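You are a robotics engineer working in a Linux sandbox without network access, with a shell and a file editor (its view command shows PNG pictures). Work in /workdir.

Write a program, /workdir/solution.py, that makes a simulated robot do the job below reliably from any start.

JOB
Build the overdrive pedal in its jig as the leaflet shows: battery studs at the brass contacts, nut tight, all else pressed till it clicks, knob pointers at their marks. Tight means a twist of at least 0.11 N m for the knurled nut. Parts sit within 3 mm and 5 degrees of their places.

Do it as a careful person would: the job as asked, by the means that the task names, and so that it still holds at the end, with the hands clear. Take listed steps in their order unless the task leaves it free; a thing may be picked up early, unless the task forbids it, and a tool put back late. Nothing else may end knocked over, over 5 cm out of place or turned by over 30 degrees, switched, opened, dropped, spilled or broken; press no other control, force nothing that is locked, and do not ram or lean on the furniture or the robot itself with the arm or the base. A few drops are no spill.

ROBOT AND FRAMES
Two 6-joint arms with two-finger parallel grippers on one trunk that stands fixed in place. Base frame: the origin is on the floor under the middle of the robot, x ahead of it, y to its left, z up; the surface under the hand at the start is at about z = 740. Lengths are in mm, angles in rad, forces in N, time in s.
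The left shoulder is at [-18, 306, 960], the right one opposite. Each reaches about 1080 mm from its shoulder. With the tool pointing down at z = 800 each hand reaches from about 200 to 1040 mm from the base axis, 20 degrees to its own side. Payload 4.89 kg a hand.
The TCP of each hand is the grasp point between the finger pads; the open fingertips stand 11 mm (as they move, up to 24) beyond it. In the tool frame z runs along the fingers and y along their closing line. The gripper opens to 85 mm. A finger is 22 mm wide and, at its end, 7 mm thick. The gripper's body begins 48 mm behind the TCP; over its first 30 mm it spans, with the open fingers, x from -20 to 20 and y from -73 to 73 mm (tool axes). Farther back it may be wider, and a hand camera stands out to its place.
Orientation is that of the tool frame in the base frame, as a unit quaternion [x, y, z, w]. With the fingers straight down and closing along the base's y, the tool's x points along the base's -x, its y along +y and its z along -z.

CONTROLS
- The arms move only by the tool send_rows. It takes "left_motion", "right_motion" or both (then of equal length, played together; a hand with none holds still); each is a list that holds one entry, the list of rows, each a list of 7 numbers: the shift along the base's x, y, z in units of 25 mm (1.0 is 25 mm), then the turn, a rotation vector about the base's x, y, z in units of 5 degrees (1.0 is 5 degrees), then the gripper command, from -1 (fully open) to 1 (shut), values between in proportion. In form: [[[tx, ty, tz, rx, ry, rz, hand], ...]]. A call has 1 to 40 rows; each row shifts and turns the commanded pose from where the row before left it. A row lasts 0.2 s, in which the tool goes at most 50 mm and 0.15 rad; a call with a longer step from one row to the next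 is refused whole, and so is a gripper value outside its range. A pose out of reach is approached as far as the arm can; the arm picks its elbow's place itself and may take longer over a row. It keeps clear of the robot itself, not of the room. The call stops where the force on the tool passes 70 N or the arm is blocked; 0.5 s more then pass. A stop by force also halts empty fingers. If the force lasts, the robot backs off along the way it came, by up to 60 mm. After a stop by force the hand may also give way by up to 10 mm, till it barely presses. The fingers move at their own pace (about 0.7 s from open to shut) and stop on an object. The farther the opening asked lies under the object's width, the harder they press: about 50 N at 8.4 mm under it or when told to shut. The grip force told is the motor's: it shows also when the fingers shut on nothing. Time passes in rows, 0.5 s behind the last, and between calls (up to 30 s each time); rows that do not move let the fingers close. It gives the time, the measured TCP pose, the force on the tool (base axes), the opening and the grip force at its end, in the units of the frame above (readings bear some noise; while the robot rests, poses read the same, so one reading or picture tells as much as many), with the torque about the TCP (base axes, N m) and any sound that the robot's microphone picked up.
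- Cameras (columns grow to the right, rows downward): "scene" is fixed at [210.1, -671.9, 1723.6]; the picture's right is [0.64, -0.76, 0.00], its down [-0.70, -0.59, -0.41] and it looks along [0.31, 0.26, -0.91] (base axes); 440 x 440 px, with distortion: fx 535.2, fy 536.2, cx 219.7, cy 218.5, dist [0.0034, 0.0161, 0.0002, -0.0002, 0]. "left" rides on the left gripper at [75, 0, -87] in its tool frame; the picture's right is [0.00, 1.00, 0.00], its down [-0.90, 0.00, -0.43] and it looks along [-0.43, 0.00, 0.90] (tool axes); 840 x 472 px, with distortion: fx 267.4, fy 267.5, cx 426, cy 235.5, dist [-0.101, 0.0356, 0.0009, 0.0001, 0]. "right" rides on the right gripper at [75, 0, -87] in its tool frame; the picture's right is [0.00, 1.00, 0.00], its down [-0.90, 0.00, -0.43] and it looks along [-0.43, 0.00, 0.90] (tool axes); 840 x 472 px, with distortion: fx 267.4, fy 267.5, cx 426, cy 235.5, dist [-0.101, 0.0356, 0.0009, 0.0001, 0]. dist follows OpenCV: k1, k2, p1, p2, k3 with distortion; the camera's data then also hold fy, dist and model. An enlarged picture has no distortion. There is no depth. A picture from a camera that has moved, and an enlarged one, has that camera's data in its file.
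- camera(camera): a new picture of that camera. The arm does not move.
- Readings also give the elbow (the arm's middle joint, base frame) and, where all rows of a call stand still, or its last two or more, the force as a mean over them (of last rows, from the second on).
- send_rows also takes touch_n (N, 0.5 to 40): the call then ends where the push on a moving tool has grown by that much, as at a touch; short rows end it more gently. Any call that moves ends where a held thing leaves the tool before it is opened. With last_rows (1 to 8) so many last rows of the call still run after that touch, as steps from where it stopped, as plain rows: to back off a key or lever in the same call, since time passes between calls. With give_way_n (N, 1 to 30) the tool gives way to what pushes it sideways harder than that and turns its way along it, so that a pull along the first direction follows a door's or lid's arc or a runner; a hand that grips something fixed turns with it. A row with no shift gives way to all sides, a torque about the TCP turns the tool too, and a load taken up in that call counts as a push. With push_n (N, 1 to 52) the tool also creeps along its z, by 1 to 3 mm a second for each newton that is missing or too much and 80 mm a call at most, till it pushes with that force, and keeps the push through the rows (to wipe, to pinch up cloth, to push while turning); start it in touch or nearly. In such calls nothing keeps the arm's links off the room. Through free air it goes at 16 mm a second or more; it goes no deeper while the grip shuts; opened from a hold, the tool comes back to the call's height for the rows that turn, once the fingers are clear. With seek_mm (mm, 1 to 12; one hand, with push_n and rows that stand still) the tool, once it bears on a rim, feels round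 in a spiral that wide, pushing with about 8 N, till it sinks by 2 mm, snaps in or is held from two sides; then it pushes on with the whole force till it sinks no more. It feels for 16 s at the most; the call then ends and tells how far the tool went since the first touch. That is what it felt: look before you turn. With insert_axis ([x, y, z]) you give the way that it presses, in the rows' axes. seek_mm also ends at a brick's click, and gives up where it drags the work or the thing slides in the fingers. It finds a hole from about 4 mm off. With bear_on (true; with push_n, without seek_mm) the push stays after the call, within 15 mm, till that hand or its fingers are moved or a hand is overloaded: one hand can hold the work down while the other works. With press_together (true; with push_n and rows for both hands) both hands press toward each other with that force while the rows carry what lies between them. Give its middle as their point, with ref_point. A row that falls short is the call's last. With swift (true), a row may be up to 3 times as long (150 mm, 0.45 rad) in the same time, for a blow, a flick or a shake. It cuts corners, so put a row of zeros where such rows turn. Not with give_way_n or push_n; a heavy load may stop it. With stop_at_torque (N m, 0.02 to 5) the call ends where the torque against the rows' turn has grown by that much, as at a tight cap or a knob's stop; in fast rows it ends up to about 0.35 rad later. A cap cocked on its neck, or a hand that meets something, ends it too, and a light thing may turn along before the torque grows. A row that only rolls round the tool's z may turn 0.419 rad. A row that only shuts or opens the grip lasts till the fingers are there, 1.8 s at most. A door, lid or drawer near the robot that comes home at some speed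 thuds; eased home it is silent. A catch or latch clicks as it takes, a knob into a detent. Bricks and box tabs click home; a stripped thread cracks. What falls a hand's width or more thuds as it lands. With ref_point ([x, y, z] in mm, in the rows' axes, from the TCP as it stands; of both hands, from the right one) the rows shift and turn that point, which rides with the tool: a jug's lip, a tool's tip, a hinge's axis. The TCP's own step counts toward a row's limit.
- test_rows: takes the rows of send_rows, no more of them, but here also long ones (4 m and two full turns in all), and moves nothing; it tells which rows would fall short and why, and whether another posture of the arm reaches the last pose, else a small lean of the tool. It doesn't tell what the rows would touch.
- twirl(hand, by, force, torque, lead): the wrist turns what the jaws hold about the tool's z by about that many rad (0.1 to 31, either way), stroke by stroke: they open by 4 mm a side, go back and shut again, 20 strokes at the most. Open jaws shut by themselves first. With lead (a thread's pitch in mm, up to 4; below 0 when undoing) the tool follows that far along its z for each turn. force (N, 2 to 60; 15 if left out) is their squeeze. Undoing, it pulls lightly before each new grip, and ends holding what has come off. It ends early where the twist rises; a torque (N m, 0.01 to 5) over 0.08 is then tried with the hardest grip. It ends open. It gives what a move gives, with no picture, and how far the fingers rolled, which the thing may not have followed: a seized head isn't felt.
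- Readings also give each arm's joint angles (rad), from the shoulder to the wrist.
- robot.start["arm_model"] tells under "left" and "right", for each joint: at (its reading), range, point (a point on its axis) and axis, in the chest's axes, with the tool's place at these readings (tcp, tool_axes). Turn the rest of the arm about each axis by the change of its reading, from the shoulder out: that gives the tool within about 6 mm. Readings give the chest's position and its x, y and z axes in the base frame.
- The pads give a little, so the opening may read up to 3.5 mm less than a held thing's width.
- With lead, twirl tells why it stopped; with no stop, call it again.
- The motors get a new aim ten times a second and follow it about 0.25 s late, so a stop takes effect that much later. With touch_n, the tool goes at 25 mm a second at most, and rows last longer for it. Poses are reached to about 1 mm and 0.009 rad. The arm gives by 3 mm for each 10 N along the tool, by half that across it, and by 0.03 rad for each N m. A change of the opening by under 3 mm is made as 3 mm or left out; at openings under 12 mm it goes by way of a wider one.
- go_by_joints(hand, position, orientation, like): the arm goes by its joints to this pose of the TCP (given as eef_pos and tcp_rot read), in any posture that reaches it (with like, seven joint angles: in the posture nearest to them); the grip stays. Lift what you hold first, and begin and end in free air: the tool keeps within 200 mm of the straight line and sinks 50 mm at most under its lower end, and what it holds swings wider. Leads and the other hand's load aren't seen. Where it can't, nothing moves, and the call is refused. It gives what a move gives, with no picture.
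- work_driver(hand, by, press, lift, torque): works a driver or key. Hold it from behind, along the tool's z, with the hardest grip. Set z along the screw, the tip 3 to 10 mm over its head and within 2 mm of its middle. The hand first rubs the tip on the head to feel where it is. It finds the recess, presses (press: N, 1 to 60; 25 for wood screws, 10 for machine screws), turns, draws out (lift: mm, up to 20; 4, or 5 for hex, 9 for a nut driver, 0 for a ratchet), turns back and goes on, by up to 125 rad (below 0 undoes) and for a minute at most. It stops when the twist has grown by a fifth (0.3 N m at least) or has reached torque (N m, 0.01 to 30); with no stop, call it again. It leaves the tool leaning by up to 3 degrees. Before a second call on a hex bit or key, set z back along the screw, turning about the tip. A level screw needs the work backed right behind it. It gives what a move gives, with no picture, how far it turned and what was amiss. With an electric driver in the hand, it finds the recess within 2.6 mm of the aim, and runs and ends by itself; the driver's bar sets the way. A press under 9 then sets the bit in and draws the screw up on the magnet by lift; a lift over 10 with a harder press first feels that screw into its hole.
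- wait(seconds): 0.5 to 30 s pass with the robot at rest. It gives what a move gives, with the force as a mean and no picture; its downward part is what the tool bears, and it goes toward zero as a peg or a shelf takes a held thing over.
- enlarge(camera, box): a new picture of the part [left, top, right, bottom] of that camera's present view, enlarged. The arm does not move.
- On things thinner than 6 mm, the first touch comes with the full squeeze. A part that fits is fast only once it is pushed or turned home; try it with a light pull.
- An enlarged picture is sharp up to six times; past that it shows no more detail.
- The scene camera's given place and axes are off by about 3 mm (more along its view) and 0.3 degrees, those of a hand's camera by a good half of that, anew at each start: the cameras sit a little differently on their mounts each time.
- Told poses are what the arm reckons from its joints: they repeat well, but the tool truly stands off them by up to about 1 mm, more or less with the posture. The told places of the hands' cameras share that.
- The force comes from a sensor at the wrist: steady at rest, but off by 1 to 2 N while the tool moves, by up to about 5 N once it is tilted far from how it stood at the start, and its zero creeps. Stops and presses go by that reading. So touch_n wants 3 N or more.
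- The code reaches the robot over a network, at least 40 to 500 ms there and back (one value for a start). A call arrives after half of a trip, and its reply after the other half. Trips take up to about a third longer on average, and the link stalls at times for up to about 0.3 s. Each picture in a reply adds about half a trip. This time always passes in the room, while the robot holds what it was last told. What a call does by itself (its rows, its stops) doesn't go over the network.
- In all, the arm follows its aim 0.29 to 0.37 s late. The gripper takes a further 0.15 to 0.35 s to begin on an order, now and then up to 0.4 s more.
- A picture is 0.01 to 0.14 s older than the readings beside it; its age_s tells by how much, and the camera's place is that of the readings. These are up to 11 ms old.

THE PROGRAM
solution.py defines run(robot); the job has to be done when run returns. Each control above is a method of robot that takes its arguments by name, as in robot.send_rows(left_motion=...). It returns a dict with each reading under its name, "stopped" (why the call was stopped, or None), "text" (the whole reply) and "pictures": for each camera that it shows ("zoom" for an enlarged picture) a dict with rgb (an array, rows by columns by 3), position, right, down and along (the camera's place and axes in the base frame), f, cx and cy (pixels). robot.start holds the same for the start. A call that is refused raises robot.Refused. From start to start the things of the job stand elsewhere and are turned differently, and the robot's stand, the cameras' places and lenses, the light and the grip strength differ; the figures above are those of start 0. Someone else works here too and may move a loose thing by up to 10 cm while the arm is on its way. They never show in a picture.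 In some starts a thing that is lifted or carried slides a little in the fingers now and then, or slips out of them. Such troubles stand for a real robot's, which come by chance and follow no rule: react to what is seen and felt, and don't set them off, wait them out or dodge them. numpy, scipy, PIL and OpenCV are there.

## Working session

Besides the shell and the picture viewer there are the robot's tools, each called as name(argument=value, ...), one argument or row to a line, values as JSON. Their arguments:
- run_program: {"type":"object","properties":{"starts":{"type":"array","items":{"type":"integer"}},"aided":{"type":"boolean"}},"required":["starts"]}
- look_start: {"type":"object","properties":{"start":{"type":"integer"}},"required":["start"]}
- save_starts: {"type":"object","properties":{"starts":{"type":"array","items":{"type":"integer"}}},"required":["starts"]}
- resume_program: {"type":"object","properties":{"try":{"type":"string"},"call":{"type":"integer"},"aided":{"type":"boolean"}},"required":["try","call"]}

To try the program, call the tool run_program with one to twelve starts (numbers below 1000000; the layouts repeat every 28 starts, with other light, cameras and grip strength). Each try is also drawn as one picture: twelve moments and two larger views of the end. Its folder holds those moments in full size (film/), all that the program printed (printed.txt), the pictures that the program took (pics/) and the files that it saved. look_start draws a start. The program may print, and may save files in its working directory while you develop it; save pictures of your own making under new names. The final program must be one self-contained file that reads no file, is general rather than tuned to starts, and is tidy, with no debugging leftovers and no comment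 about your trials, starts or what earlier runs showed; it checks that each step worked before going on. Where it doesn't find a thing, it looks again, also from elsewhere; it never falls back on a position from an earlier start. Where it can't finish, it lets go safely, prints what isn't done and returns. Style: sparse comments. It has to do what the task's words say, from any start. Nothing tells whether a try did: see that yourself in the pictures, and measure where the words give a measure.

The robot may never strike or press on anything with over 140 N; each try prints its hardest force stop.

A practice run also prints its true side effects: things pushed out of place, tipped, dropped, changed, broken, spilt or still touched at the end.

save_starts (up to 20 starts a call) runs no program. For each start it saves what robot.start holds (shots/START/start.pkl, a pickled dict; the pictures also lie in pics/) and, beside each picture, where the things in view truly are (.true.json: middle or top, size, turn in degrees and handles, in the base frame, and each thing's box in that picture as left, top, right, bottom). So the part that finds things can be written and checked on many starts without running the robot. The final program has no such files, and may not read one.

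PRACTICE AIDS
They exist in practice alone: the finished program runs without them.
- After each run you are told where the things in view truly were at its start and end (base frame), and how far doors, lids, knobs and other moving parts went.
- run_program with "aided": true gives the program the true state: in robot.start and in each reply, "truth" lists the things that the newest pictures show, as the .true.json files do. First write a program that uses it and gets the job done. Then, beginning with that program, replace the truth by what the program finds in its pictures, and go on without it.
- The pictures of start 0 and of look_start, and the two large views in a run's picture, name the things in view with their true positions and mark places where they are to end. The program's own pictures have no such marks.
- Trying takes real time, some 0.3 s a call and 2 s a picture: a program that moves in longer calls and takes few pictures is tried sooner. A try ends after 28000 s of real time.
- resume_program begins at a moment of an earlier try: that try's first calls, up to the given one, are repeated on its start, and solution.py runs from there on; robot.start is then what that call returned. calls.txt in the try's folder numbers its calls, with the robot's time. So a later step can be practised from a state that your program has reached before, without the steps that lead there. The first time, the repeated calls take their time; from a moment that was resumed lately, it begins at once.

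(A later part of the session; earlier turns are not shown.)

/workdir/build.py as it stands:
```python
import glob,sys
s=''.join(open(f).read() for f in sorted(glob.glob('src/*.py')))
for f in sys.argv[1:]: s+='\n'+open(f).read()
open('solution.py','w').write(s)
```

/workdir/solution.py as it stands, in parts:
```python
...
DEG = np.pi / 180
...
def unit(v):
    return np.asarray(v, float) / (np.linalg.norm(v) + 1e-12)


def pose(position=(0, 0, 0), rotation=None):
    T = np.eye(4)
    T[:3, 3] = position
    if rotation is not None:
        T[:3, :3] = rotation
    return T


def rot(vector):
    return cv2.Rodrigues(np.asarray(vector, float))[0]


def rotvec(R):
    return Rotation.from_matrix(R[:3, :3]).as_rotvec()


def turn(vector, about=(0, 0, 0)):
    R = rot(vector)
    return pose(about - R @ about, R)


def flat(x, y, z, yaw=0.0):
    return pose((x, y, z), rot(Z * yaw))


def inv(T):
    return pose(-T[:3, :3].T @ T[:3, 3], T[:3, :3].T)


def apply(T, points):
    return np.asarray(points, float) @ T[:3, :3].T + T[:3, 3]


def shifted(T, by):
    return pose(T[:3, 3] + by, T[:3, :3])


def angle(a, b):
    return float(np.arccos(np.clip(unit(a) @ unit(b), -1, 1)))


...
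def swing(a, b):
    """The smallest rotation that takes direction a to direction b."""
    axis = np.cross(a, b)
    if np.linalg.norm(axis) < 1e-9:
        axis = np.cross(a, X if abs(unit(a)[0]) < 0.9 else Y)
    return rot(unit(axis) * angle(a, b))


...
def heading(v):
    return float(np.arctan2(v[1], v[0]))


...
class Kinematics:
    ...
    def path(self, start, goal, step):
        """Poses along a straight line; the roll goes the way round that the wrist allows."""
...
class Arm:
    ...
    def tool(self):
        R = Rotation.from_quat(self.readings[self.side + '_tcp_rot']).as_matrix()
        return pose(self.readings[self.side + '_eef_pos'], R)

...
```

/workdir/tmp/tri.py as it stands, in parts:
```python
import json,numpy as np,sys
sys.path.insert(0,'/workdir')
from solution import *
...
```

```bash
cd /workdir; cat > src/b_shape.py <<'E'
# ---------------------------------------------------------------- shapes

class Shape:
    """Boxes and upright cylinders that hide what is behind them, and the edges that pictures show."""

    def __init__(self, step=2.0):
        self.step = step
        self.boxes, self.rounds, self.flanks = np.zeros((0, 2, 3)), np.zeros((0, 5)), []
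        self.points, self.tangents = np.zeros((0, 3)), np.zeros((0, 3))

    def _add(self, points, tangents):
        self.points = np.vstack([self.points, points])
        self.tangents = np.vstack([self.tangents, np.broadcast_to(tangents, points.shape)])
        return self

    def _along(self, length, least):
        count = max(least, int(length / self.step + 0.513))
        return (np.arange(count)[:, None] + 0.5) / count

    def line(self, a, b):
        a, b = np.array(a, float), np.array(b, float)
        return self._add(a + (b - a) * self._along(np.linalg.norm(b - a), 1), unit(b - a))

    def outline(self, corners, z):
        for a, b in zip(corners, corners[1:] + corners[:1]):
            self.line((*a, z), (*b, z))
        return self

    def rectangle(self, xs, ys, z):
        return self.outline([(xs[0], ys[0]), (xs[1], ys[0]), (xs[1], ys[1]), (xs[0], ys[1])], z)

    def circle(self, x, y, r, z):
        a = 2 * np.pi * self._along(2 * np.pi * r, 8)
        return self._add(np.hstack([x + r * np.cos(a), y + r * np.sin(a), z + 0 * a]),
                         np.hstack([-np.sin(a), np.cos(a), 0 * a]))

    def block(self, xs, ys, zs):
        self.boxes = np.vstack([self.boxes, np.sort(np.transpose([xs, ys, zs]), axis=0)[None]])
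        return self

    def box(self, xs, ys, zs, foot=True):
        for x, y in itertools.product(xs, ys):
            self.line((x, y, zs[0]), (x, y, zs[1]))
        if foot:
            self.rectangle(xs, ys, zs[0])
        return self.rectangle(xs, ys, zs[1]).block(xs, ys, zs)

    def cylinder(self, x, y, r, zs, bevel=0.0, foot=True):
        self.rounds = np.vstack([self.rounds, (x, y, r, zs[0], zs[1] - bevel)])
        self.flanks.append((x, y, r, zs[0] + (zs[1] - bevel - zs[0]) * self._along(zs[1] - bevel - zs[0], 1)))
        if foot:
            self.circle(x, y, r, zs[0])
        if bevel:
            self.rounds = np.vstack([self.rounds, (x, y, r - bevel, zs[1] - bevel, zs[1])])
            self.circle(x, y, r - bevel, zs[1])
        return self.circle(x, y, r, zs[1] - bevel)

    def include(self, other, at):
        """Adds another shape, shifted but not turned."""
        x, y, z = at
        self.boxes = np.vstack([self.boxes, other.boxes + at])
        self.rounds = np.vstack([self.rounds, other.rounds + (x, y, 0, z, z)])
        self.flanks += [(a + x, b + y, r, heights + z) for a, b, r, heights in other.flanks]
        return self._add(other.points + at, other.tangents)

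    def edges(self, eye):
        """Edge points and their tangents, with the outlines of the cylinders as seen from eye."""
        points = [self.points]
        for x, y, r, heights in self.flanks:
            dx, dy = eye[0] - x, eye[1] - y
            if np.hypot(dx, dy) > 1.5 * r:
                for side in (-1, 1):
                    a = np.arctan2(dy, dx) + side * np.arccos(r / np.hypot(dx, dy))
                    points.append((x + r * np.cos(a), y + r * np.sin(a), 0) + heights * Z)
        points = np.vstack(points)
        return points, np.vstack([self.tangents, np.tile(Z, (len(points) - len(self.points), 1))])

    def hides(self, points, eye, grow=-0.06):
        ray = eye - points
        ray[np.abs(ray) < 1e-6] = 1e-6
        hidden = np.zeros(len(points), bool)
        if len(self.boxes):
            a = (self.boxes[:, None, 0] - grow - points) / ray
            b = (self.boxes[:, None, 1] + grow - points) / ray
            hidden |= (np.maximum(np.minimum(a, b).max(2), 0) < np.minimum(np.maximum(a, b).min(2), 1)).any(0)
        if len(self.rounds):
            x, y, r, low, high = self.rounds.T[:, :, None]
            dx, dy, square = points[:, 0] - x, points[:, 1] - y, ray[:, 0] ** 2 + ray[:, 1] ** 2
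            middle = -(dx * ray[:, 0] + dy * ray[:, 1]) / square
            half = np.sqrt(np.maximum(middle ** 2 - (dx * dx + dy * dy - (r + grow) ** 2) / square, 0))
            a, b = (low - grow - points[:, 2]) / ray[:, 2], (high + grow - points[:, 2]) / ray[:, 2]
            enter = np.maximum(np.maximum(middle - half, np.minimum(a, b)), 0)
            hidden |= (enter < np.minimum(np.minimum(middle + half, np.maximum(a, b)), 1)).any(0)
        return hidden

    def distance(self, points):
        """How far each point is from the solids; negative inside."""
        gaps = []
        if len(self.boxes):
            out = np.maximum(self.boxes[:, None, 0] - points, points - self.boxes[:, None, 1])
            gaps.append(np.linalg.norm(np.maximum(out, 0), axis=2) + np.minimum(out.max(2), 0))
        if len(self.rounds):
            x, y, r, low, high = self.rounds.T[:, :, None]
            a = np.hypot(points[:, 0] - x, points[:, 1] - y) - r
            b = np.maximum(low - points[:, 2], points[:, 2] - high)
            gaps.append(np.hypot(np.maximum(a, 0), np.maximum(b, 0)) + np.minimum(np.maximum(a, b), 0))
        return np.vstack(gaps).min(0)


def fingertip(width):
    """How far the fingertips stand beyond the TCP."""
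    return float(np.interp(width, [0, 17, 25, 42, 64, 85], [23.5, 23.8, 23.5, 21.6, 17.5, 11.0]))


def gripper_shape(width):
    shape, tip, half = Shape(), fingertip(width), width / 2
    for s in (-1, 1):
        shape.block((-11, 11), (s * half, s * (half + 7.5)), (tip - 38, tip))
        shape.block((-8, 8), (s * half, s * (half + 14)), (tip - 38, tip - 14))
        shape.block((-19, 19), (s * half, s * (half + 32)), (-60, tip - 38))
    return shape.block((-38, 38), (-45, 45), (-150, -50))


E
cat > src/c_fit.py <<'E'
# ---------------------------------------------------------------- fitting shapes to pictures

def camera_pose(picture):
    axes = np.transpose([picture['right'], picture['down'], picture['along']])
    return pose(picture['position'], Rotation.from_matrix(axes).as_matrix())


def sample(image, uv):
    """Bilinear values of an image at pixel positions (..., 2)."""
    grid = np.asarray(uv, np.float32)
    values = cv2.remap(image, grid if grid.ndim == 3 else grid[None], None, cv2.INTER_LINEAR)
    return values if grid.ndim == 3 else values[0]


class View:
    """An undistorted picture with the poses of its camera and hand."""

    def __init__(self, picture, camera, tool, width):
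        self.rgb, self.f = picture['rgb'], picture['f']
        self.middle = np.array([picture['cx'], picture['cy']]) - 0.5
        self.camera, self.tool, self.gripper = camera, tool, gripper_shape(width)
        self.levels = {}

    @property
    def eye(self):
        return self.camera[:3, 3]

    def project(self, points):
        local = (points - self.eye) @ self.camera[:3, :3]
        depth = np.maximum(local[..., 2], 1.0)
        return local[..., :2] / depth[..., None] * self.f + self.middle, depth

    def rays(self, uv):
        return np.concatenate([(uv - self.middle) / self.f, np.ones_like(uv[..., :1])], -1) @ self.camera[:3, :3].T

    def shows(self, points, others=()):
        uv, _ = self.project(points)
        seen = np.all((uv > 3) & (uv < np.array(self.rgb.shape[1::-1]) - 4), axis=1)
        for shape, T in [(self.gripper, self.tool), *others]:
            back = inv(T)
            seen &= ~shape.hides(apply(back, points), apply(back, self.eye), 0.6)
        return seen

    def colours(self, points):
        return sample(self.rgb, self.project(points)[0]).astype(float)

    def gradients(self, level):
        """Colour structure tensor at half the size for each level, in units of the picture's grain."""
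        if level not in self.levels:
            image = np.log(self.rgb.astype(np.float32) + 30)
            for _ in range(level):
                image = cv2.pyrDown(image)
            image = cv2.GaussianBlur(image, (0, 0), 1.0 if level == 0 else 0.6)
            gx, gy = cv2.Sobel(image, -1, 1, 0) / 8, cv2.Sobel(image, -1, 0, 1) / 8
            tensor = cv2.merge([cv2.transform(g, np.ones((1, 3))) for g in (gx * gx, gx * gy, gy * gy)])
            grain = np.sqrt(np.median(tensor[::3, ::3, 0] + tensor[::3, ::3, 2]))
            self.levels[level] = tensor / (2 * grain + 0.008) ** 2
        return self.levels[level]

    def edge_strength(self, uv, normals, level):
        """From 0 to 1: how clearly an edge with the given normal runs through each pixel position."""
        J = sample(self.gradients(level), uv / 2 ** level)
        nx, ny = normals[:, None, 0], normals[:, None, 1]
        across = np.maximum(J[..., 0] * nx * nx + 2 * J[..., 1] * nx * ny + J[..., 2] * ny * ny, 0)
        along = np.maximum(J[..., 0] + J[..., 2] - across, 0)
        strength = np.maximum(np.sqrt(across) - 1.5 * np.sqrt(along), 0)
        return strength / (strength + 1.5)


class Trace:
    """The edges of a shape that one view can see."""

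    def __init__(self, view, shape, T, others=(), thin=1):
        eye = apply(inv(T), view.eye)
        points, tangents = (a[::thin] for a in shape.edges(eye))
        steep = np.abs(tangents @ unit(eye - points.mean(0))) > 0.94
        seen = ~steep & ~shape.hides(points, eye) & view.shows(apply(T, points), others)
        self.view, self.points, self.tangents = view, points[seen], tangents[seen]

    def lay(self, T):
        self.world = apply(T, self.points)
        self.uv, depth = self.view.project(self.world)
        self.scale = self.view.f / depth
        along = self.view.project(self.world + self.tangents @ T[:3, :3].T * 0.1)[0] - self.uv
        self.normals = along[:, ::-1] * (1, -1) / (np.linalg.norm(along, axis=1, keepdims=True) + 1e-9)

    def search(self, T, reach):
        """For each point the offset (mm) to the best edge within reach, and that edge's strength."""
        self.lay(T)
        steps = np.linspace(-reach, reach, 17)
        level = int(np.clip(np.round(np.log2(reach / 8 * self.scale.mean())), 0, 3))
        strength = self.view.edge_strength(
            self.uv[:, None] + self.normals[:, None] * (steps * self.scale[:, None])[..., None], self.normals, level)
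        left, mid, right = strength[:, :-2], strength[:, 1:-1], strength[:, 2:]
        peaks = mid * ((mid >= left) & (mid > right))
        best = np.arange(len(mid)), np.argmax(peaks * np.exp(-1.5 * (steps[1:-1] / reach) ** 2), axis=1)
        between = 0.5 * (left[best] - right[best]) / np.minimum(left[best] - 2 * mid[best] + right[best], -1e-6)
        return steps[best[1] + 1] + np.clip(between, -0.5, 0.5) * reach / 8, peaks[best]

    def pull(self):
        """How far each point moves along its normal, in mm, for a shift of the point in space."""
        local = (self.uv - self.view.middle) / self.view.f
        return np.column_stack([self.normals, -(self.normals * local).sum(1)]) @ self.view.camera[:3, :3].T


def trust(offset, strength, reach):
    return strength ** 2 / (1 + (offset / (0.35 * reach)) ** 2) ** 2


def fit(shape, T, views, reaches, others=(), prior=None, thin=1):
    """Moves a shape onto its edges in the views. prior: a pose, and spreads of shift and turn in the given axes."""
    centre = shape.points.mean(0)
    anchor, spread, axes = prior or (T, (20, 20, 20, 0.4, 0.4, 0.4), np.eye(3))
    frame = np.kron(np.eye(2), axes)
    stiffness = frame @ np.diag(1 / np.square(spread)) @ frame.T
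    for reach in reaches:
        traces = [t for t in (Trace(v, shape, T, others, thin) for v in views) if len(t.points) > 3]
        for _ in range(3):
            pivot = apply(T, centre)
            H = stiffness.copy()
            g = stiffness @ np.r_[apply(anchor, centre) - pivot, rotvec(anchor @ inv(T))]
            for trace in traces:
                offset, strength = trace.search(T, reach)
                pull = trace.pull()
                J = np.hstack([pull, np.cross(trace.world - pivot, pull)])
                weighted = J.T * trust(offset, strength, reach * 1.5) * thin / (0.5 * reach) ** 2
                H += weighted @ J
                g += weighted @ offset
            step = np.linalg.solve(H, g) * 1.2
            T = shifted(turn(step[3:], pivot) @ T, step[:3])
    return T


def support(shape, T, views, others=(), within=0.3):
    """The mean strength of the edges that lie where the shape has them, and how many points were tried."""
    found = [np.zeros(0)]
    for trace in (Trace(v, shape, T, others) for v in views):
        if len(trace.points):
            offset, strength = trace.search(T, 3 * within)
            found.append(strength * np.exp(-0.5 * (offset / within) ** 2))
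    found = np.concatenate(found)
    return float(found.sum() / max(len(found), 10)), len(found)


def adjust_mount(shape, T, views, mount):
    """Fits the camera's seat on the hand together with the pose of a shape seen from several sides."""
    change = np.zeros(6)
    stiffness = np.diag(1 / np.square([20, 20, 20, 0.01, 0.01, 0.3, 1.5, 1.5, 1.5, 0.003, 0.003, 0.003]))
    for reach in (4, 4, 4, 3, 3, 2, 2, 2, 1.2, 1.2, 1.2, 0.8, 0.8):
        H, g = stiffness.copy(), -stiffness @ np.r_[np.zeros(3), -rotvec(swing(T[:3, 2], Z)), 0 * change[:0], change]
        for view in views:
            trace = Trace(view, shape, T)
            if len(trace.points) > 3:
                offset, strength = trace.search(T, reach)
                pull, R = trace.pull(), view.tool[:3, :3]
                J = np.hstack([pull, np.cross(trace.world - T[:3, 3], pull),
                               -pull @ R, -np.cross(trace.world - view.eye, pull) @ R])
                weighted = J.T * trust(offset, strength, reach * 1.5) / max(reach, 1.5) ** 2
                H += weighted @ J
                g += weighted @ offset
        step = np.linalg.solve(H, g)
        T = shifted(turn(step[3:6], T[:3, 3]) @ T, step[:3])
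        change += step[6:]
        seat = pose(mount[:3, 3] + change[:3], rot(change[3:]) @ mount[:3, :3])
        for view in views:
            view.camera = view.tool @ seat
    return T, seat


E
cat > dev/tools.py <<'E'
import sys,json,glob,time
sys.path.insert(0,'/workdir')
from solution import *
def load(f,mount,width=85,seat=None):
    p=json.load(open(f[:-4]+'.json')); p['rgb']=cv2.imread(f)[...,::-1].copy()
    c=camera_pose(p); tool=c@inv(mount)
    v=View(p,c if seat is None else tool@seat,tool,width); v.name=f.split('/')[-1][:3]; return v
def draw(view,items,zoom=1.0,pad=12,gamma=0.7,size=None):
    im=(255*(view.rgb[...,::-1]/255.)**gamma).astype(np.uint8)
    trs=[]
    for it in items:
        t=Trace(view,it[0],it[1],it[2] if len(it)>2 else ())
        if len(t.points): t.lay(it[1]); trs.append(t)
    if trs:
        uv=np.vstack([t.uv for t in trs]); lo=np.maximum(uv.min(0)-pad,0).astype(int); hi=(uv.max(0)+pad).astype(int)
    else: lo=np.array([0,0]); hi=np.array(im.shape[1::-1])
    im=im[lo[1]:hi[1],lo[0]:hi[0]]
    if size: zoom=size/max(im.shape[:2])
    im=cv2.resize(im,None,fx=zoom,fy=zoom,interpolation=cv2.INTER_CUBIC)
    for k,t in enumerate(trs):
        for u in t.uv:
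            q=((u-lo+0.5)*zoom-0.5)*16; cv2.circle(im,(int(q[0]),int(q[1])),14,[(255,0,255),(0,255,0),(0,128,255)][k%3],-1,cv2.LINE_AA,4)
    return im
def sheet(ims,out,cols):
    H=max(i.shape[0] for i in ims);W=max(i.shape[1] for i in ims)
    ims=[cv2.copyMakeBorder(i,0,H-i.shape[0]+2,0,W-i.shape[1]+2,0) for i in ims]
    while len(ims)%cols: ims.append(np.zeros_like(ims[0]))
    cv2.imwrite(out,np.vstack([np.hstack(ims[i:i+cols]) for i in range(0,len(ims),cols)]))
def show(T): return f'{np.round(T[:3,3],2)} yaw {np.degrees(heading(T[:3,0])):.2f} tilt {np.degrees(angle(T[:3,2],Z)):.2f}'
def refine_dims(make,P,T,views,free,its=6,reach=(1.5,1.2,1,0.8,0.6,0.6)):
    P=dict(P)
    for it in range(its):
        s=make(P); T=fit(s,T,views,[reach[it]],prior=(pose(T[:3,3],swing(T[:3,2],Z)@T[:3,:3]),(20,20,0.001,.001,.001,.4),np.eye(3)))
        H=np.eye(len(free)+3)*0.5; g=np.zeros(len(free)+3)
        for v in views:
            eye=apply(inv(T),v.eye); p0,t0=s.edges(eye)
            tr=Trace(v,s,T); idx=[int(np.argmin(np.abs(p0-p).sum(1))) for p in tr.points]
            off,st=tr.search(T,reach[it]); pull=tr.pull()
            J=[]
            for k in free:
                Q=dict(P); Q[k]+=1e-4; p1,_=make(Q).edges(eye)
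                J.append((((p1-p0)[idx]/1e-4)@T[:3,:3].T*pull).sum(1))
            J=np.column_stack(J+[pull[:,0],pull[:,1],np.cross(tr.world-T[:3,3],pull)[:,2]]); W=J.T*trust(off,st,reach[it]*1.5); H+=W@J; g+=W@off
        d=np.linalg.solve(H,g)
        for k,x in zip(free,d): P[k]+=x
        T=shifted(turn(Z*d[-1],T[:3,3])@T,(d[-3],d[-2],0))
    return P,T
E
cat > tmp/dims1.py <<'E'
from dev.tools import *
import pickle
M=np.array(eval(open('runs/008_start7/printed.txt').readline()[6:])); M[:3,:3]=Rotation.from_matrix(M[:3,:3]).as_matrix()
fs=sorted(glob.glob('runs/008_start7/pics/*zoom.png'))
V=[load(f,M) for f in fs[:8]]
def plate(p):
    s=Shape(2.5); h=p['h']
    s.rectangle((-28,28),(-63,63),h).block((-28,28),(-63,63),(0,h))
    for a in (-1,1):
        for b in (-1,1):
            ox,oy,ix,iy,ex,ey=a*p['ox'],b*p['oy'],a*p['ix'],b*p['iy'],a*p['ex'],b*p['ey']
            s.outline([(ox,oy),(ex,oy),(ex,iy),(ix,iy),(ix,ey),(ox,ey)],p['bh']).block((ex,ox),(iy,oy),(0,p['bh'])).block((ix,ox),(ey,oy),(0,p['bh']))
            s.line((ox,oy,0),(ex,oy,0)).line((ox,oy,0),(ox,ey,0))
        for y in (p['p0'],p['p1']):
            s.cylinder(a*p['px'],y,p['pr'],(h,p['ph'])).cylinder(a*p['px'],y,p['nr'],(p['ph'],p['nh']),bevel=0.8,foot=False)
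        s.box((p['cx0'],p['cx1']),(p['cy']+a*p['cd']-p['cw'],p['cy']+a*p['cd']+p['cw']),(h,p['ch']))
    s.rectangle((-p['yx'],p['yx']),(p['y0'],p['y1']),p['yh'])
    s.box((-p['wx'],p['wx']),(p['w0'],p['w1']),(h,p['wh']))
    s.box((p['bx0'],p['bx1']),(p['by0'],p['by1']),(h,p['bwh']))
    s.box((-p['rx'],p['rx']),(p['r0'],p['r1']),(h,p['rh']))
    return s
P=dict(h=4.5,ox=34.5,oy=69.6,ix=28.4,iy=63.4,ex=12.3,ey=46,bh=5,p0=-21,p1=29,px=18,pr=3.5,ph=12,nr=1.8,nh=18,cx0=23.5,cx1=25,cy=-44,cd=6.5,cw=4.5,ch=15,yx=15,y0=-54,y1=-34,yh=5,wx=15,w0=-30.5,w1=-28,wh=9,bx0=-25,bx1=-23.5,by0=-54,by1=-34,bwh=12,rx=20,r0=-60,r1=-57.5,rh=9)
T=flat(466,-521,751,-90*DEG)
for k in range(3):
    t=time.time()
    T,seat=adjust_mount(plate(P),T,V,M); print(show(T),np.round(seat[:3,3],2),np.round(rotvec(seat@inv(M))/DEG,2),time.time()-t)
    P,T=refine_dims(plate,P,T,V,list(P))
    print({k:round(float(v),2) for k,v in P.items()},[round(support(plate(P),T,[v])[0],2) for v in V])
for v in V: print(show(fit(plate(P),T,[v],[1.2,.8],prior=(T,(9,9,9,.001,.001,.1),np.eye(3)))))
pickle.dump((M,seat,T),open('tmp/cal8.pkl','wb'))
sheet([draw(V[i],[(plate(P),T)],size=750) for i in (0,1,3,5)],'tmp/a.png',2)
E
python3 build.py; PYTHONPATH=. python3 tmp/dims1.py
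```

```text
Traceback (most recent call last):
  File "/workdir/tmp/dims1.py", line 1, in <module>
    from dev.tools import *
  File "/workdir/dev/tools.py", line 3, in <module>
    from solution import *
  File "/workdir/solution.py", line 4, in <module>
    import cv2
ModuleNotFoundError: No module named 'cv2'
```

View /workdir/tmp/a.png

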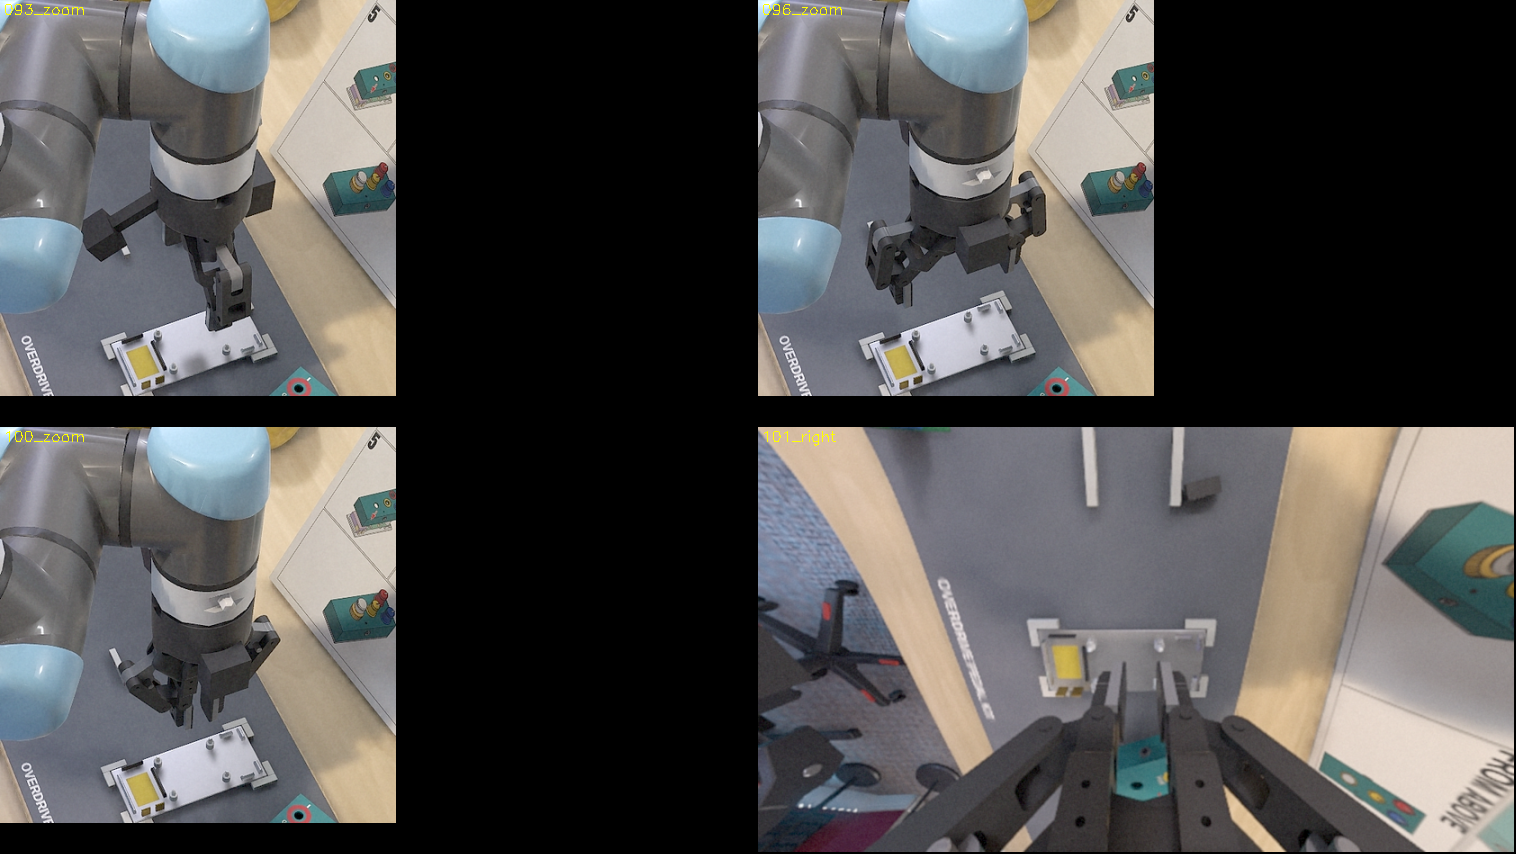

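```bash
cd /workdir; printf '#!/bin/bash\ncd /workdir; PYTHONPATH=$PYTHONPATH:/workdir exec python3 "$@"\n' > py; chmod +x py; ./py tmp/dims1.py
```

```text
[ 466.29 -521.03  750.46] yaw -90.08 tilt 0.23 [ 76.44  -0.18 -87.43] [-0.07  0.07  0.05] 0.43463587760925293
{'h': 4.56, 'ox': 35.05, 'oy': 69.99, 'ix': 28.84, 'iy': 63.82, 'ex': 13.96, 'ey': 46.9, 'bh': 4.45, 'p0': -22.03, 'p1': 27.98, 'px': 18.03, 'pr': 3.54, 'ph': 11.95, 'nr': 1.74, 'nh': 18.57, 'cx0': 23.46, 'cx1': 24.88, 'cy': -43.82, 'cd': 6.41, 'cw': 3.92, 'ch': 15.42, 'yx': 14.86, 'y0': -53.63, 'y1': -33.93, 'yh': 5.22, 'wx': 14.9, 'w0': -29.95, 'w1': -27.2, 'wh': 8.87, 'bx0': -24.75, 'bx1': -23.62, 'by0': -53.67, 'by1': -33.92, 'bwh': 11.7, 'rx': 20.13, 'r0': -60.18, 'r1': -57.57, 'rh': 8.42} [0.63, 0.58, 0.62, 0.55, 0.62, 0.54, 0.6, 0.44]
[ 466.17 -520.99  751.17] yaw -90.01 tilt 0.04 [ 76.29  -0.28 -88.37] [-0.1   0.12  0.02] 0.30190491676330566
{'h': 4.52, 'ox': 35.08, 'oy': 70.07, 'ix': 28.87, 'iy': 63.89, 'ex': 13.98, 'ey': 46.96, 'bh': 4.37, 'p0': -22.1, 'p1': 27.95, 'px': 18.05, 'pr': 3.56, 'ph': 11.98, 'nr': 1.76, 'nh': 18.58, 'cx0': 23.49, 'cx1': 24.91, 'cy': -43.89, 'cd': 6.41, 'cw': 3.93, 'ch': 15.4, 'yx': 14.88, 'y0': -53.69, 'y1': -33.98, 'yh': 5.14, 'wx': 14.92, 'w0': -30.01, 'w1': -27.24, 'wh': 8.81, 'bx0': -24.8, 'bx1': -23.63, 'by0': -53.74, 'by1': -33.94, 'bwh': 10.7, 'rx': 20.14, 'r0': -60.25, 'r1': -57.62, 'rh': 8.34} [0.64, 0.58, 0.64, 0.57, 0.64, 0.55, 0.6, 0.46]
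[ 466.19 -520.98  751.43] yaw -90.01 tilt 0.02 [ 76.31  -0.28 -88.69] [-0.1   0.12  0.02] 0.3247377872467041
{'h': 4.5, 'ox': 35.1, 'oy': 70.11, 'ix': 28.88, 'iy': 63.92, 'ex': 13.98, 'ey': 46.99, 'bh': 4.32, 'p0': -22.11, 'p1': 27.97, 'px': 18.06, 'pr': 3.56, 'ph': 11.94, 'nr': 1.76, 'nh': 18.55, 'cx0': 23.51, 'cx1': 24.93, 'cy': -43.92, 'cd': 6.42, 'cw': 3.93, 'ch': 15.37, 'yx': 14.88, 'y0': -53.72, 'y1': -34.0, 'yh': 5.1, 'wx': 14.92, 'w0': -30.03, 'w1': -27.25, 'wh': 8.77, 'bx0': -24.84, 'bx1': -23.62, 'by0': -53.78, 'by1': -33.96, 'bwh': 10.03, 'rx': 20.16, 'r0': -60.29, 'r1': -57.64, 'rh': 8.3} [0.65, 0.59, 0.64, 0.58, 0.64, 0.56, 0.6, 0.47]
[ 466.29 -521.04  751.38] yaw -90.01 tilt 0.02
[ 466.31 -520.93  751.23] yaw -90.05 tilt 0.05
[ 466.28 -521.1   751.46] yaw -90.01 tilt 0.02
[ 466.13 -520.61  751.3 ] yaw -89.95 tilt 0.04
[ 466.27 -520.95  751.29] yaw -90.04 tilt 0.01
[ 466.13 -521.25  751.18] yaw -89.97 tilt 0.03
[ 466.14 -521.09  751.24] yaw -89.99 tilt 0.02
[ 465.82 -520.98  751.14] yaw -90.03 tilt 0.07
```

View /workdir/tmp/a.png

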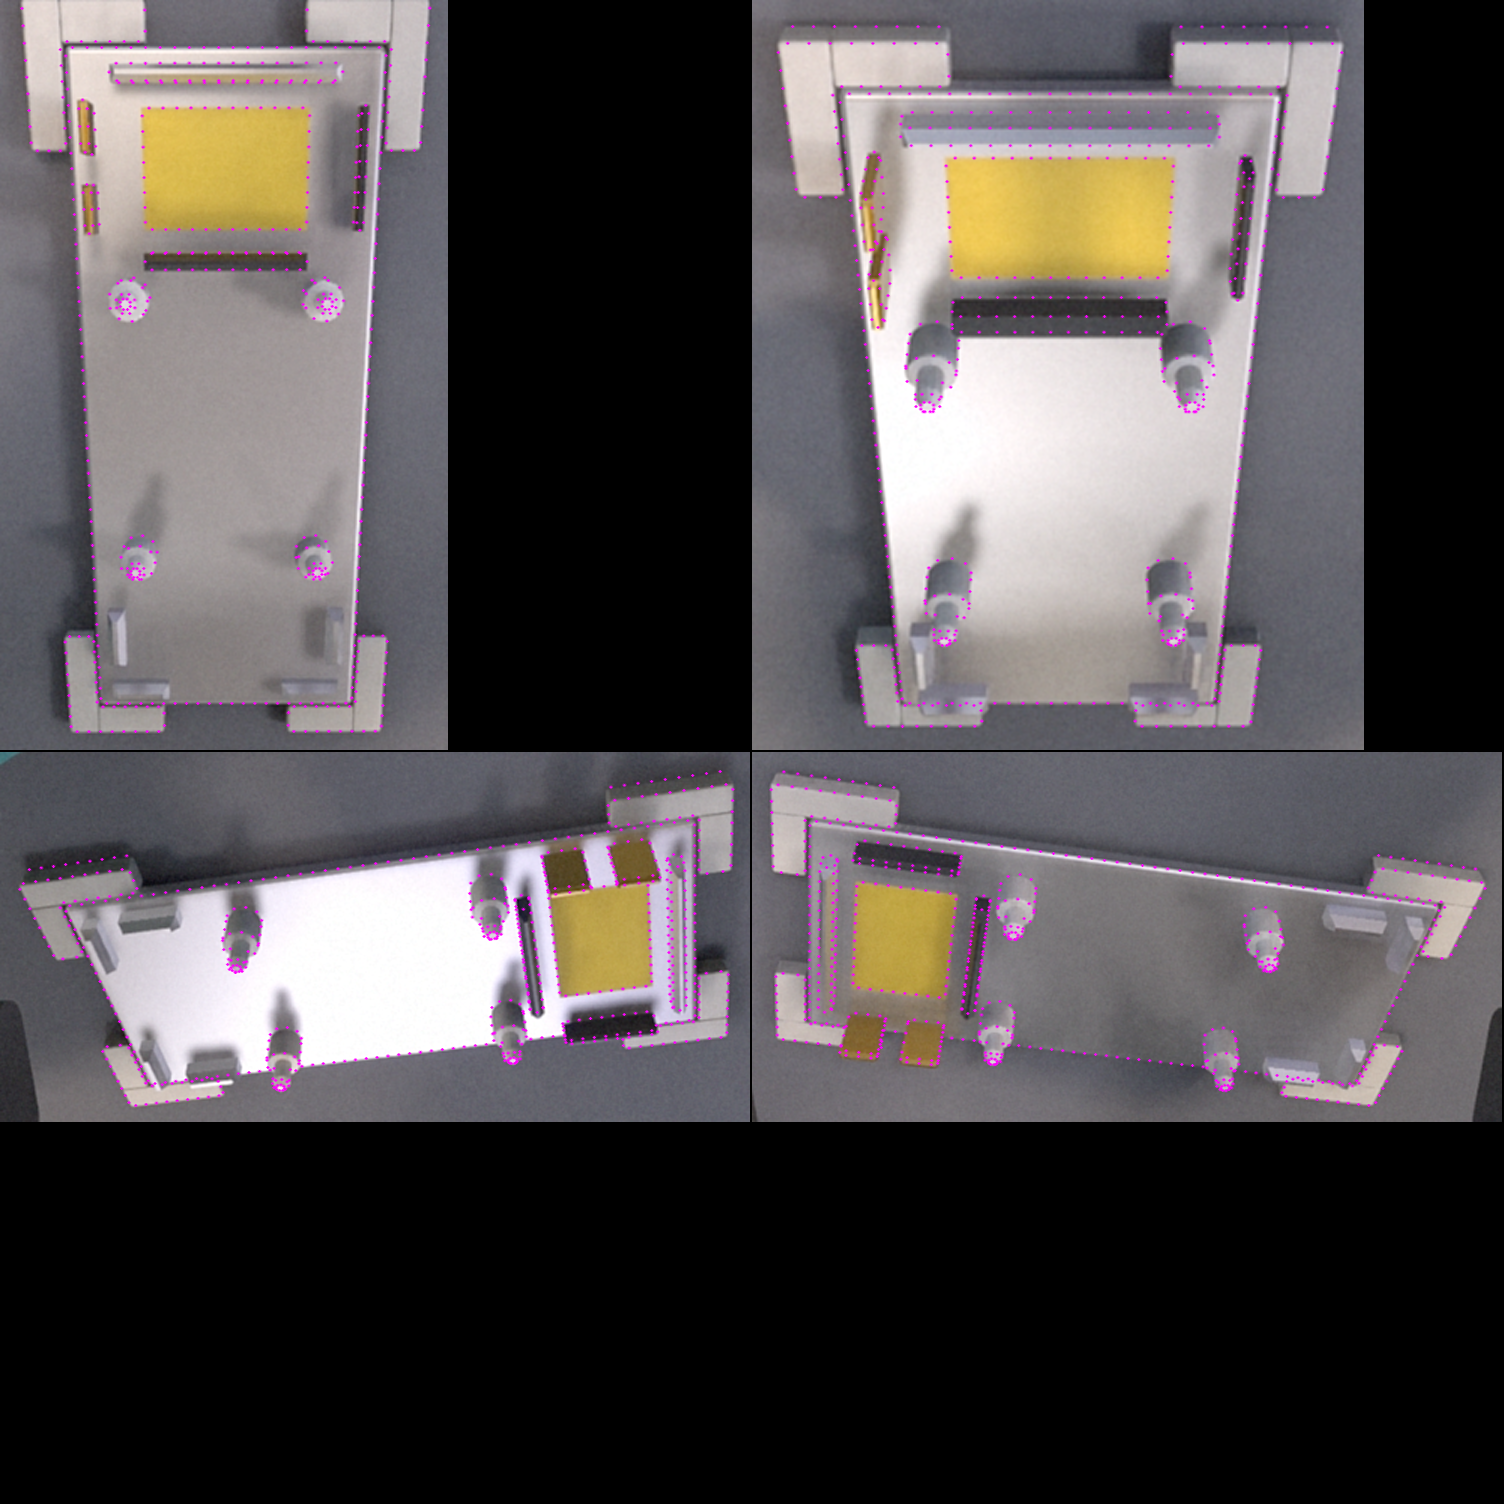

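```bash
cd /workdir; sed -i 's/, -rotvec(swing(T\[:3, 2\], Z)), 0 \* change\[:0\], change\]/, -rotvec(swing(T[:3, 2], Z)), change]/' src/c_fit.py; python3 build.py; cat > tmp/dims2.py <<'E'
from dev.tools import *
import pickle
M,seat,T=pickle.load(open('tmp/cal8.pkl','rb')); seat[2,3]=-88.0
fs=sorted(glob.glob('runs/008_start7/pics/*zoom.png'))
V=[load(f,M,seat=seat) for f in fs[:35]]
def board(p):
    s=Shape(2.0); h=p['h']
    s.rectangle((-p['x'],p['x']),(p['y0'],p['y1']),h).block((-p['x'],p['x']),(p['y0'],p['y1']),(0,h))
    for a in (-1,1):
        for y in (-38,12): s.circle(a*18,y,p['hr'],h)
    for x,y in ((0,p['my']),(-p['fx'],p['fy']),(p['fx'],p['fy'])):
        s.cylinder(x,y,p['pr'],(h,p['ph']),bevel=p['pb']).cylinder(x,y,p['sr'],(p['ph'],p['sh']),bevel=p['sb'])
    w=p['cw']; s.box((-w,w),(p['cy']-w,p['cy']+w),(h,p['ch']))
    s.cylinder(0,p['cy'],p['br'],(p['ch'],p['bh']),bevel=p['bb']).cylinder(0,p['cy'],p['lr'],(p['bh'],p['lh']),bevel=p['lb'])
    s.box((-p['kx'],p['kx']),(p['ky']-p['kw'],p['ky']+p['kw']),(h,p['kh']))
    s.cylinder(p['ax'],p['ay'],p['ar'],(h,p['ah'])).cylinder(-p['ax'],p['ay'],p['ar'],(h,p['ah']))
    return s
def cover(p):
    s=Shape(2.5); h=p['h']
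    s.box((-p['x'],p['x']),(-p['y'],p['y']),(0,h)).circle(0,p['sy'],p['sr'],h)
    for x,y in ((0,p['my']),(-p['fx'],p['fy']),(p['fx'],p['fy'])):
        for r in ('r0','r1','r2'): s.circle(x,y,p[r],h)
        s.rectangle((x-p['mw'],x+p['mw']),(y+p['m0'],y+p['m1']),h)
    return s
def chip(p): return Shape(1.0).box((-p['x'],p['x']),(-p['y'],p['y']),(0,p['h']))
def battery(p):
    s=Shape(1.5).box((-p['x'],p['x']),(-p['y'],p['y']),(0,p['h']))
    s.line((p['b'],-12,p['h']),(p['b'],12,p['h']))
    for a in (-1,1): s.line((p['b'],a*p['y'],1),(p['b'],a*p['y'],16))
    return s
def nut(p): return Shape(1.0).cylinder(0,0,p['r'],(0,p['h'])).circle(0,0,p['i'],p['h'])
def cap(p): return Shape(1.0).cylinder(0,0,p['r'],(0,p['h']),bevel=p['b'])
def knob(p):
    s=Shape(1.0).cylinder(0,0,p['r'],(0,p['h']),bevel=p['b']).circle(0,0,p['r'],p['g'])
    s.rectangle((-p['w'],p['w']),(p['y0'],p['y1']),p['ph'])
    for a in (-1,1): s.line((a*p['w'],p['y1'],p['z0']),(a*p['w'],p['y1'],p['ph']))
    return s
jobs=[(board,dict(h=1.8,x=23,y0=-41,y1=39,hr=2.3,my=5,fx=15,fy=31,pr=7.8,ph=18,pb=0.8,sr=3,sh=34,sb=0.8,cw=9,cy=-32,ch=18,br=6,bh=31,bb=0.8,lr=4.5,lh=43,lb=1,kx=10,ky=-13.5,kw=6.5,kh=7,ax=19,ay=0,ar=2.5,ah=9),flat(348,-330,751,1*DEG),V[8:11]),
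(cover,dict(h=28,x=28,y=63,sy=-16,sr=6.5,my=21,fx=15,fy=47,r0=3.6,r1=6.8,r2=10,mw=0.8,m0=10.5,m1=14),flat(493,-637,751,-67*DEG),V[11:15]),
(chip,dict(x=10,y=4.4,h=9),flat(517,-401,751,-166*DEG),V[15:19]),
(battery,dict(x=22.5,y=13,h=17,b=10),flat(444,-220,751,81*DEG),V[19:23]),
(nut,dict(r=12.5,h=9,i=6.2),flat(358,-694,751),V[23:27]),
(cap,dict(r=10.5,h=12,b=1),flat(544,-773,751),V[27:31]),
(knob,dict(r=8,h=16,b=0.6,g=12,w=0.8,y0=0.5,y1=8.2,ph=16.2,z0=3),flat(484,-738,751,178*DEG),V[31:35])]
ims=[]
for mk,P,T,vs in jobs:
    T=fit(mk(P),T,vs,[3,2],prior=(T,(5,5,.001,.001,.001,.1),np.eye(3)))
    for k in range(2): P,T=refine_dims(mk,P,T,vs,list(P))
    print(mk.__name__,show(T),{k:round(float(v),2) for k,v in P.items()},[round(support(mk(P),T,[v])[0],2) for v in vs])
    ims.append([draw(v,[(mk(P),T)],size=520 if mk==board else 300) for v in vs])
sheet(ims[0],'tmp/a.png',3); sheet([i for r in ims[1:] for i in r[1:]],'tmp/b.png',6)
E
./py tmp/dims2.py
```

```text
board [ 347.99 -329.53  751.  ] yaw 0.36 tilt 0.01 {'h': 2.27, 'x': 22.99, 'y0': -41.71, 'y1': 38.67, 'hr': 2.39, 'my': 4.62, 'fx': 15.0, 'fy': 30.67, 'pr': 7.82, 'ph': 17.92, 'pb': 0.87, 'sr': 3.09, 'sh': 33.99, 'sb': 1.11, 'cw': 9.0, 'cy': -32.69, 'ch': 17.7, 'br': 5.77, 'bh': 30.29, 'bb': 0.91, 'lr': 4.29, 'lh': 43.01, 'lb': 1.14, 'kx': 10.52, 'ky': -14.07, 'kw': 6.0, 'kh': 7.22, 'ax': 19.04, 'ay': -0.23, 'ar': 2.43, 'ah': 8.39} [0.47, 0.44, 0.53]
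cover [ 493.1  -636.95  750.93] yaw -67.15 tilt 0.06 {'h': 28.12, 'x': 28.01, 'y': 62.92, 'sy': -17.49, 'sr': 6.52, 'my': 20.0, 'fx': 14.99, 'fy': 46.01, 'r0': 3.72, 'r1': 6.02, 'r2': 10.3, 'mw': 0.84, 'm0': 10.3, 'm1': 14.48} [0.7, 0.53, 0.62, 0.62]
chip [ 517.09 -401.08  751.  ] yaw -165.68 tilt 0.00 {'x': 10.02, 'y': 4.44, 'h': 9.02} [0.55, 0.44, 0.58, 0.52]
battery [ 444.04 -221.2   751.  ] yaw 80.59 tilt 0.02 {'x': 21.92, 'y': 12.88, 'h': 16.05, 'b': 9.89} [0.56, 0.56, 0.51, 0.44]
nut [ 357.99 -694.04  751.  ] yaw -2.66 tilt 0.01 {'r': 12.54, 'h': 9.09, 'i': 6.26} [0.57, 0.78, 0.69, 0.77]
cap [ 544.15 -773.02  751.  ] yaw -0.15 tilt 0.00 {'r': 10.56, 'h': 12.03, 'b': 1.22} [0.56, 0.68, 0.54, 0.65]
knob [ 484.12 -737.96  751.  ] yaw 177.83 tilt 0.00 {'r': 8.22, 'h': 15.75, 'b': 0.85, 'g': 11.9, 'w': 1.03, 'y0': 0.45, 'y1': 8.06, 'ph': 16.64, 'z0': 3.0} [0.59, 0.48, 0.62, 0.61]
```

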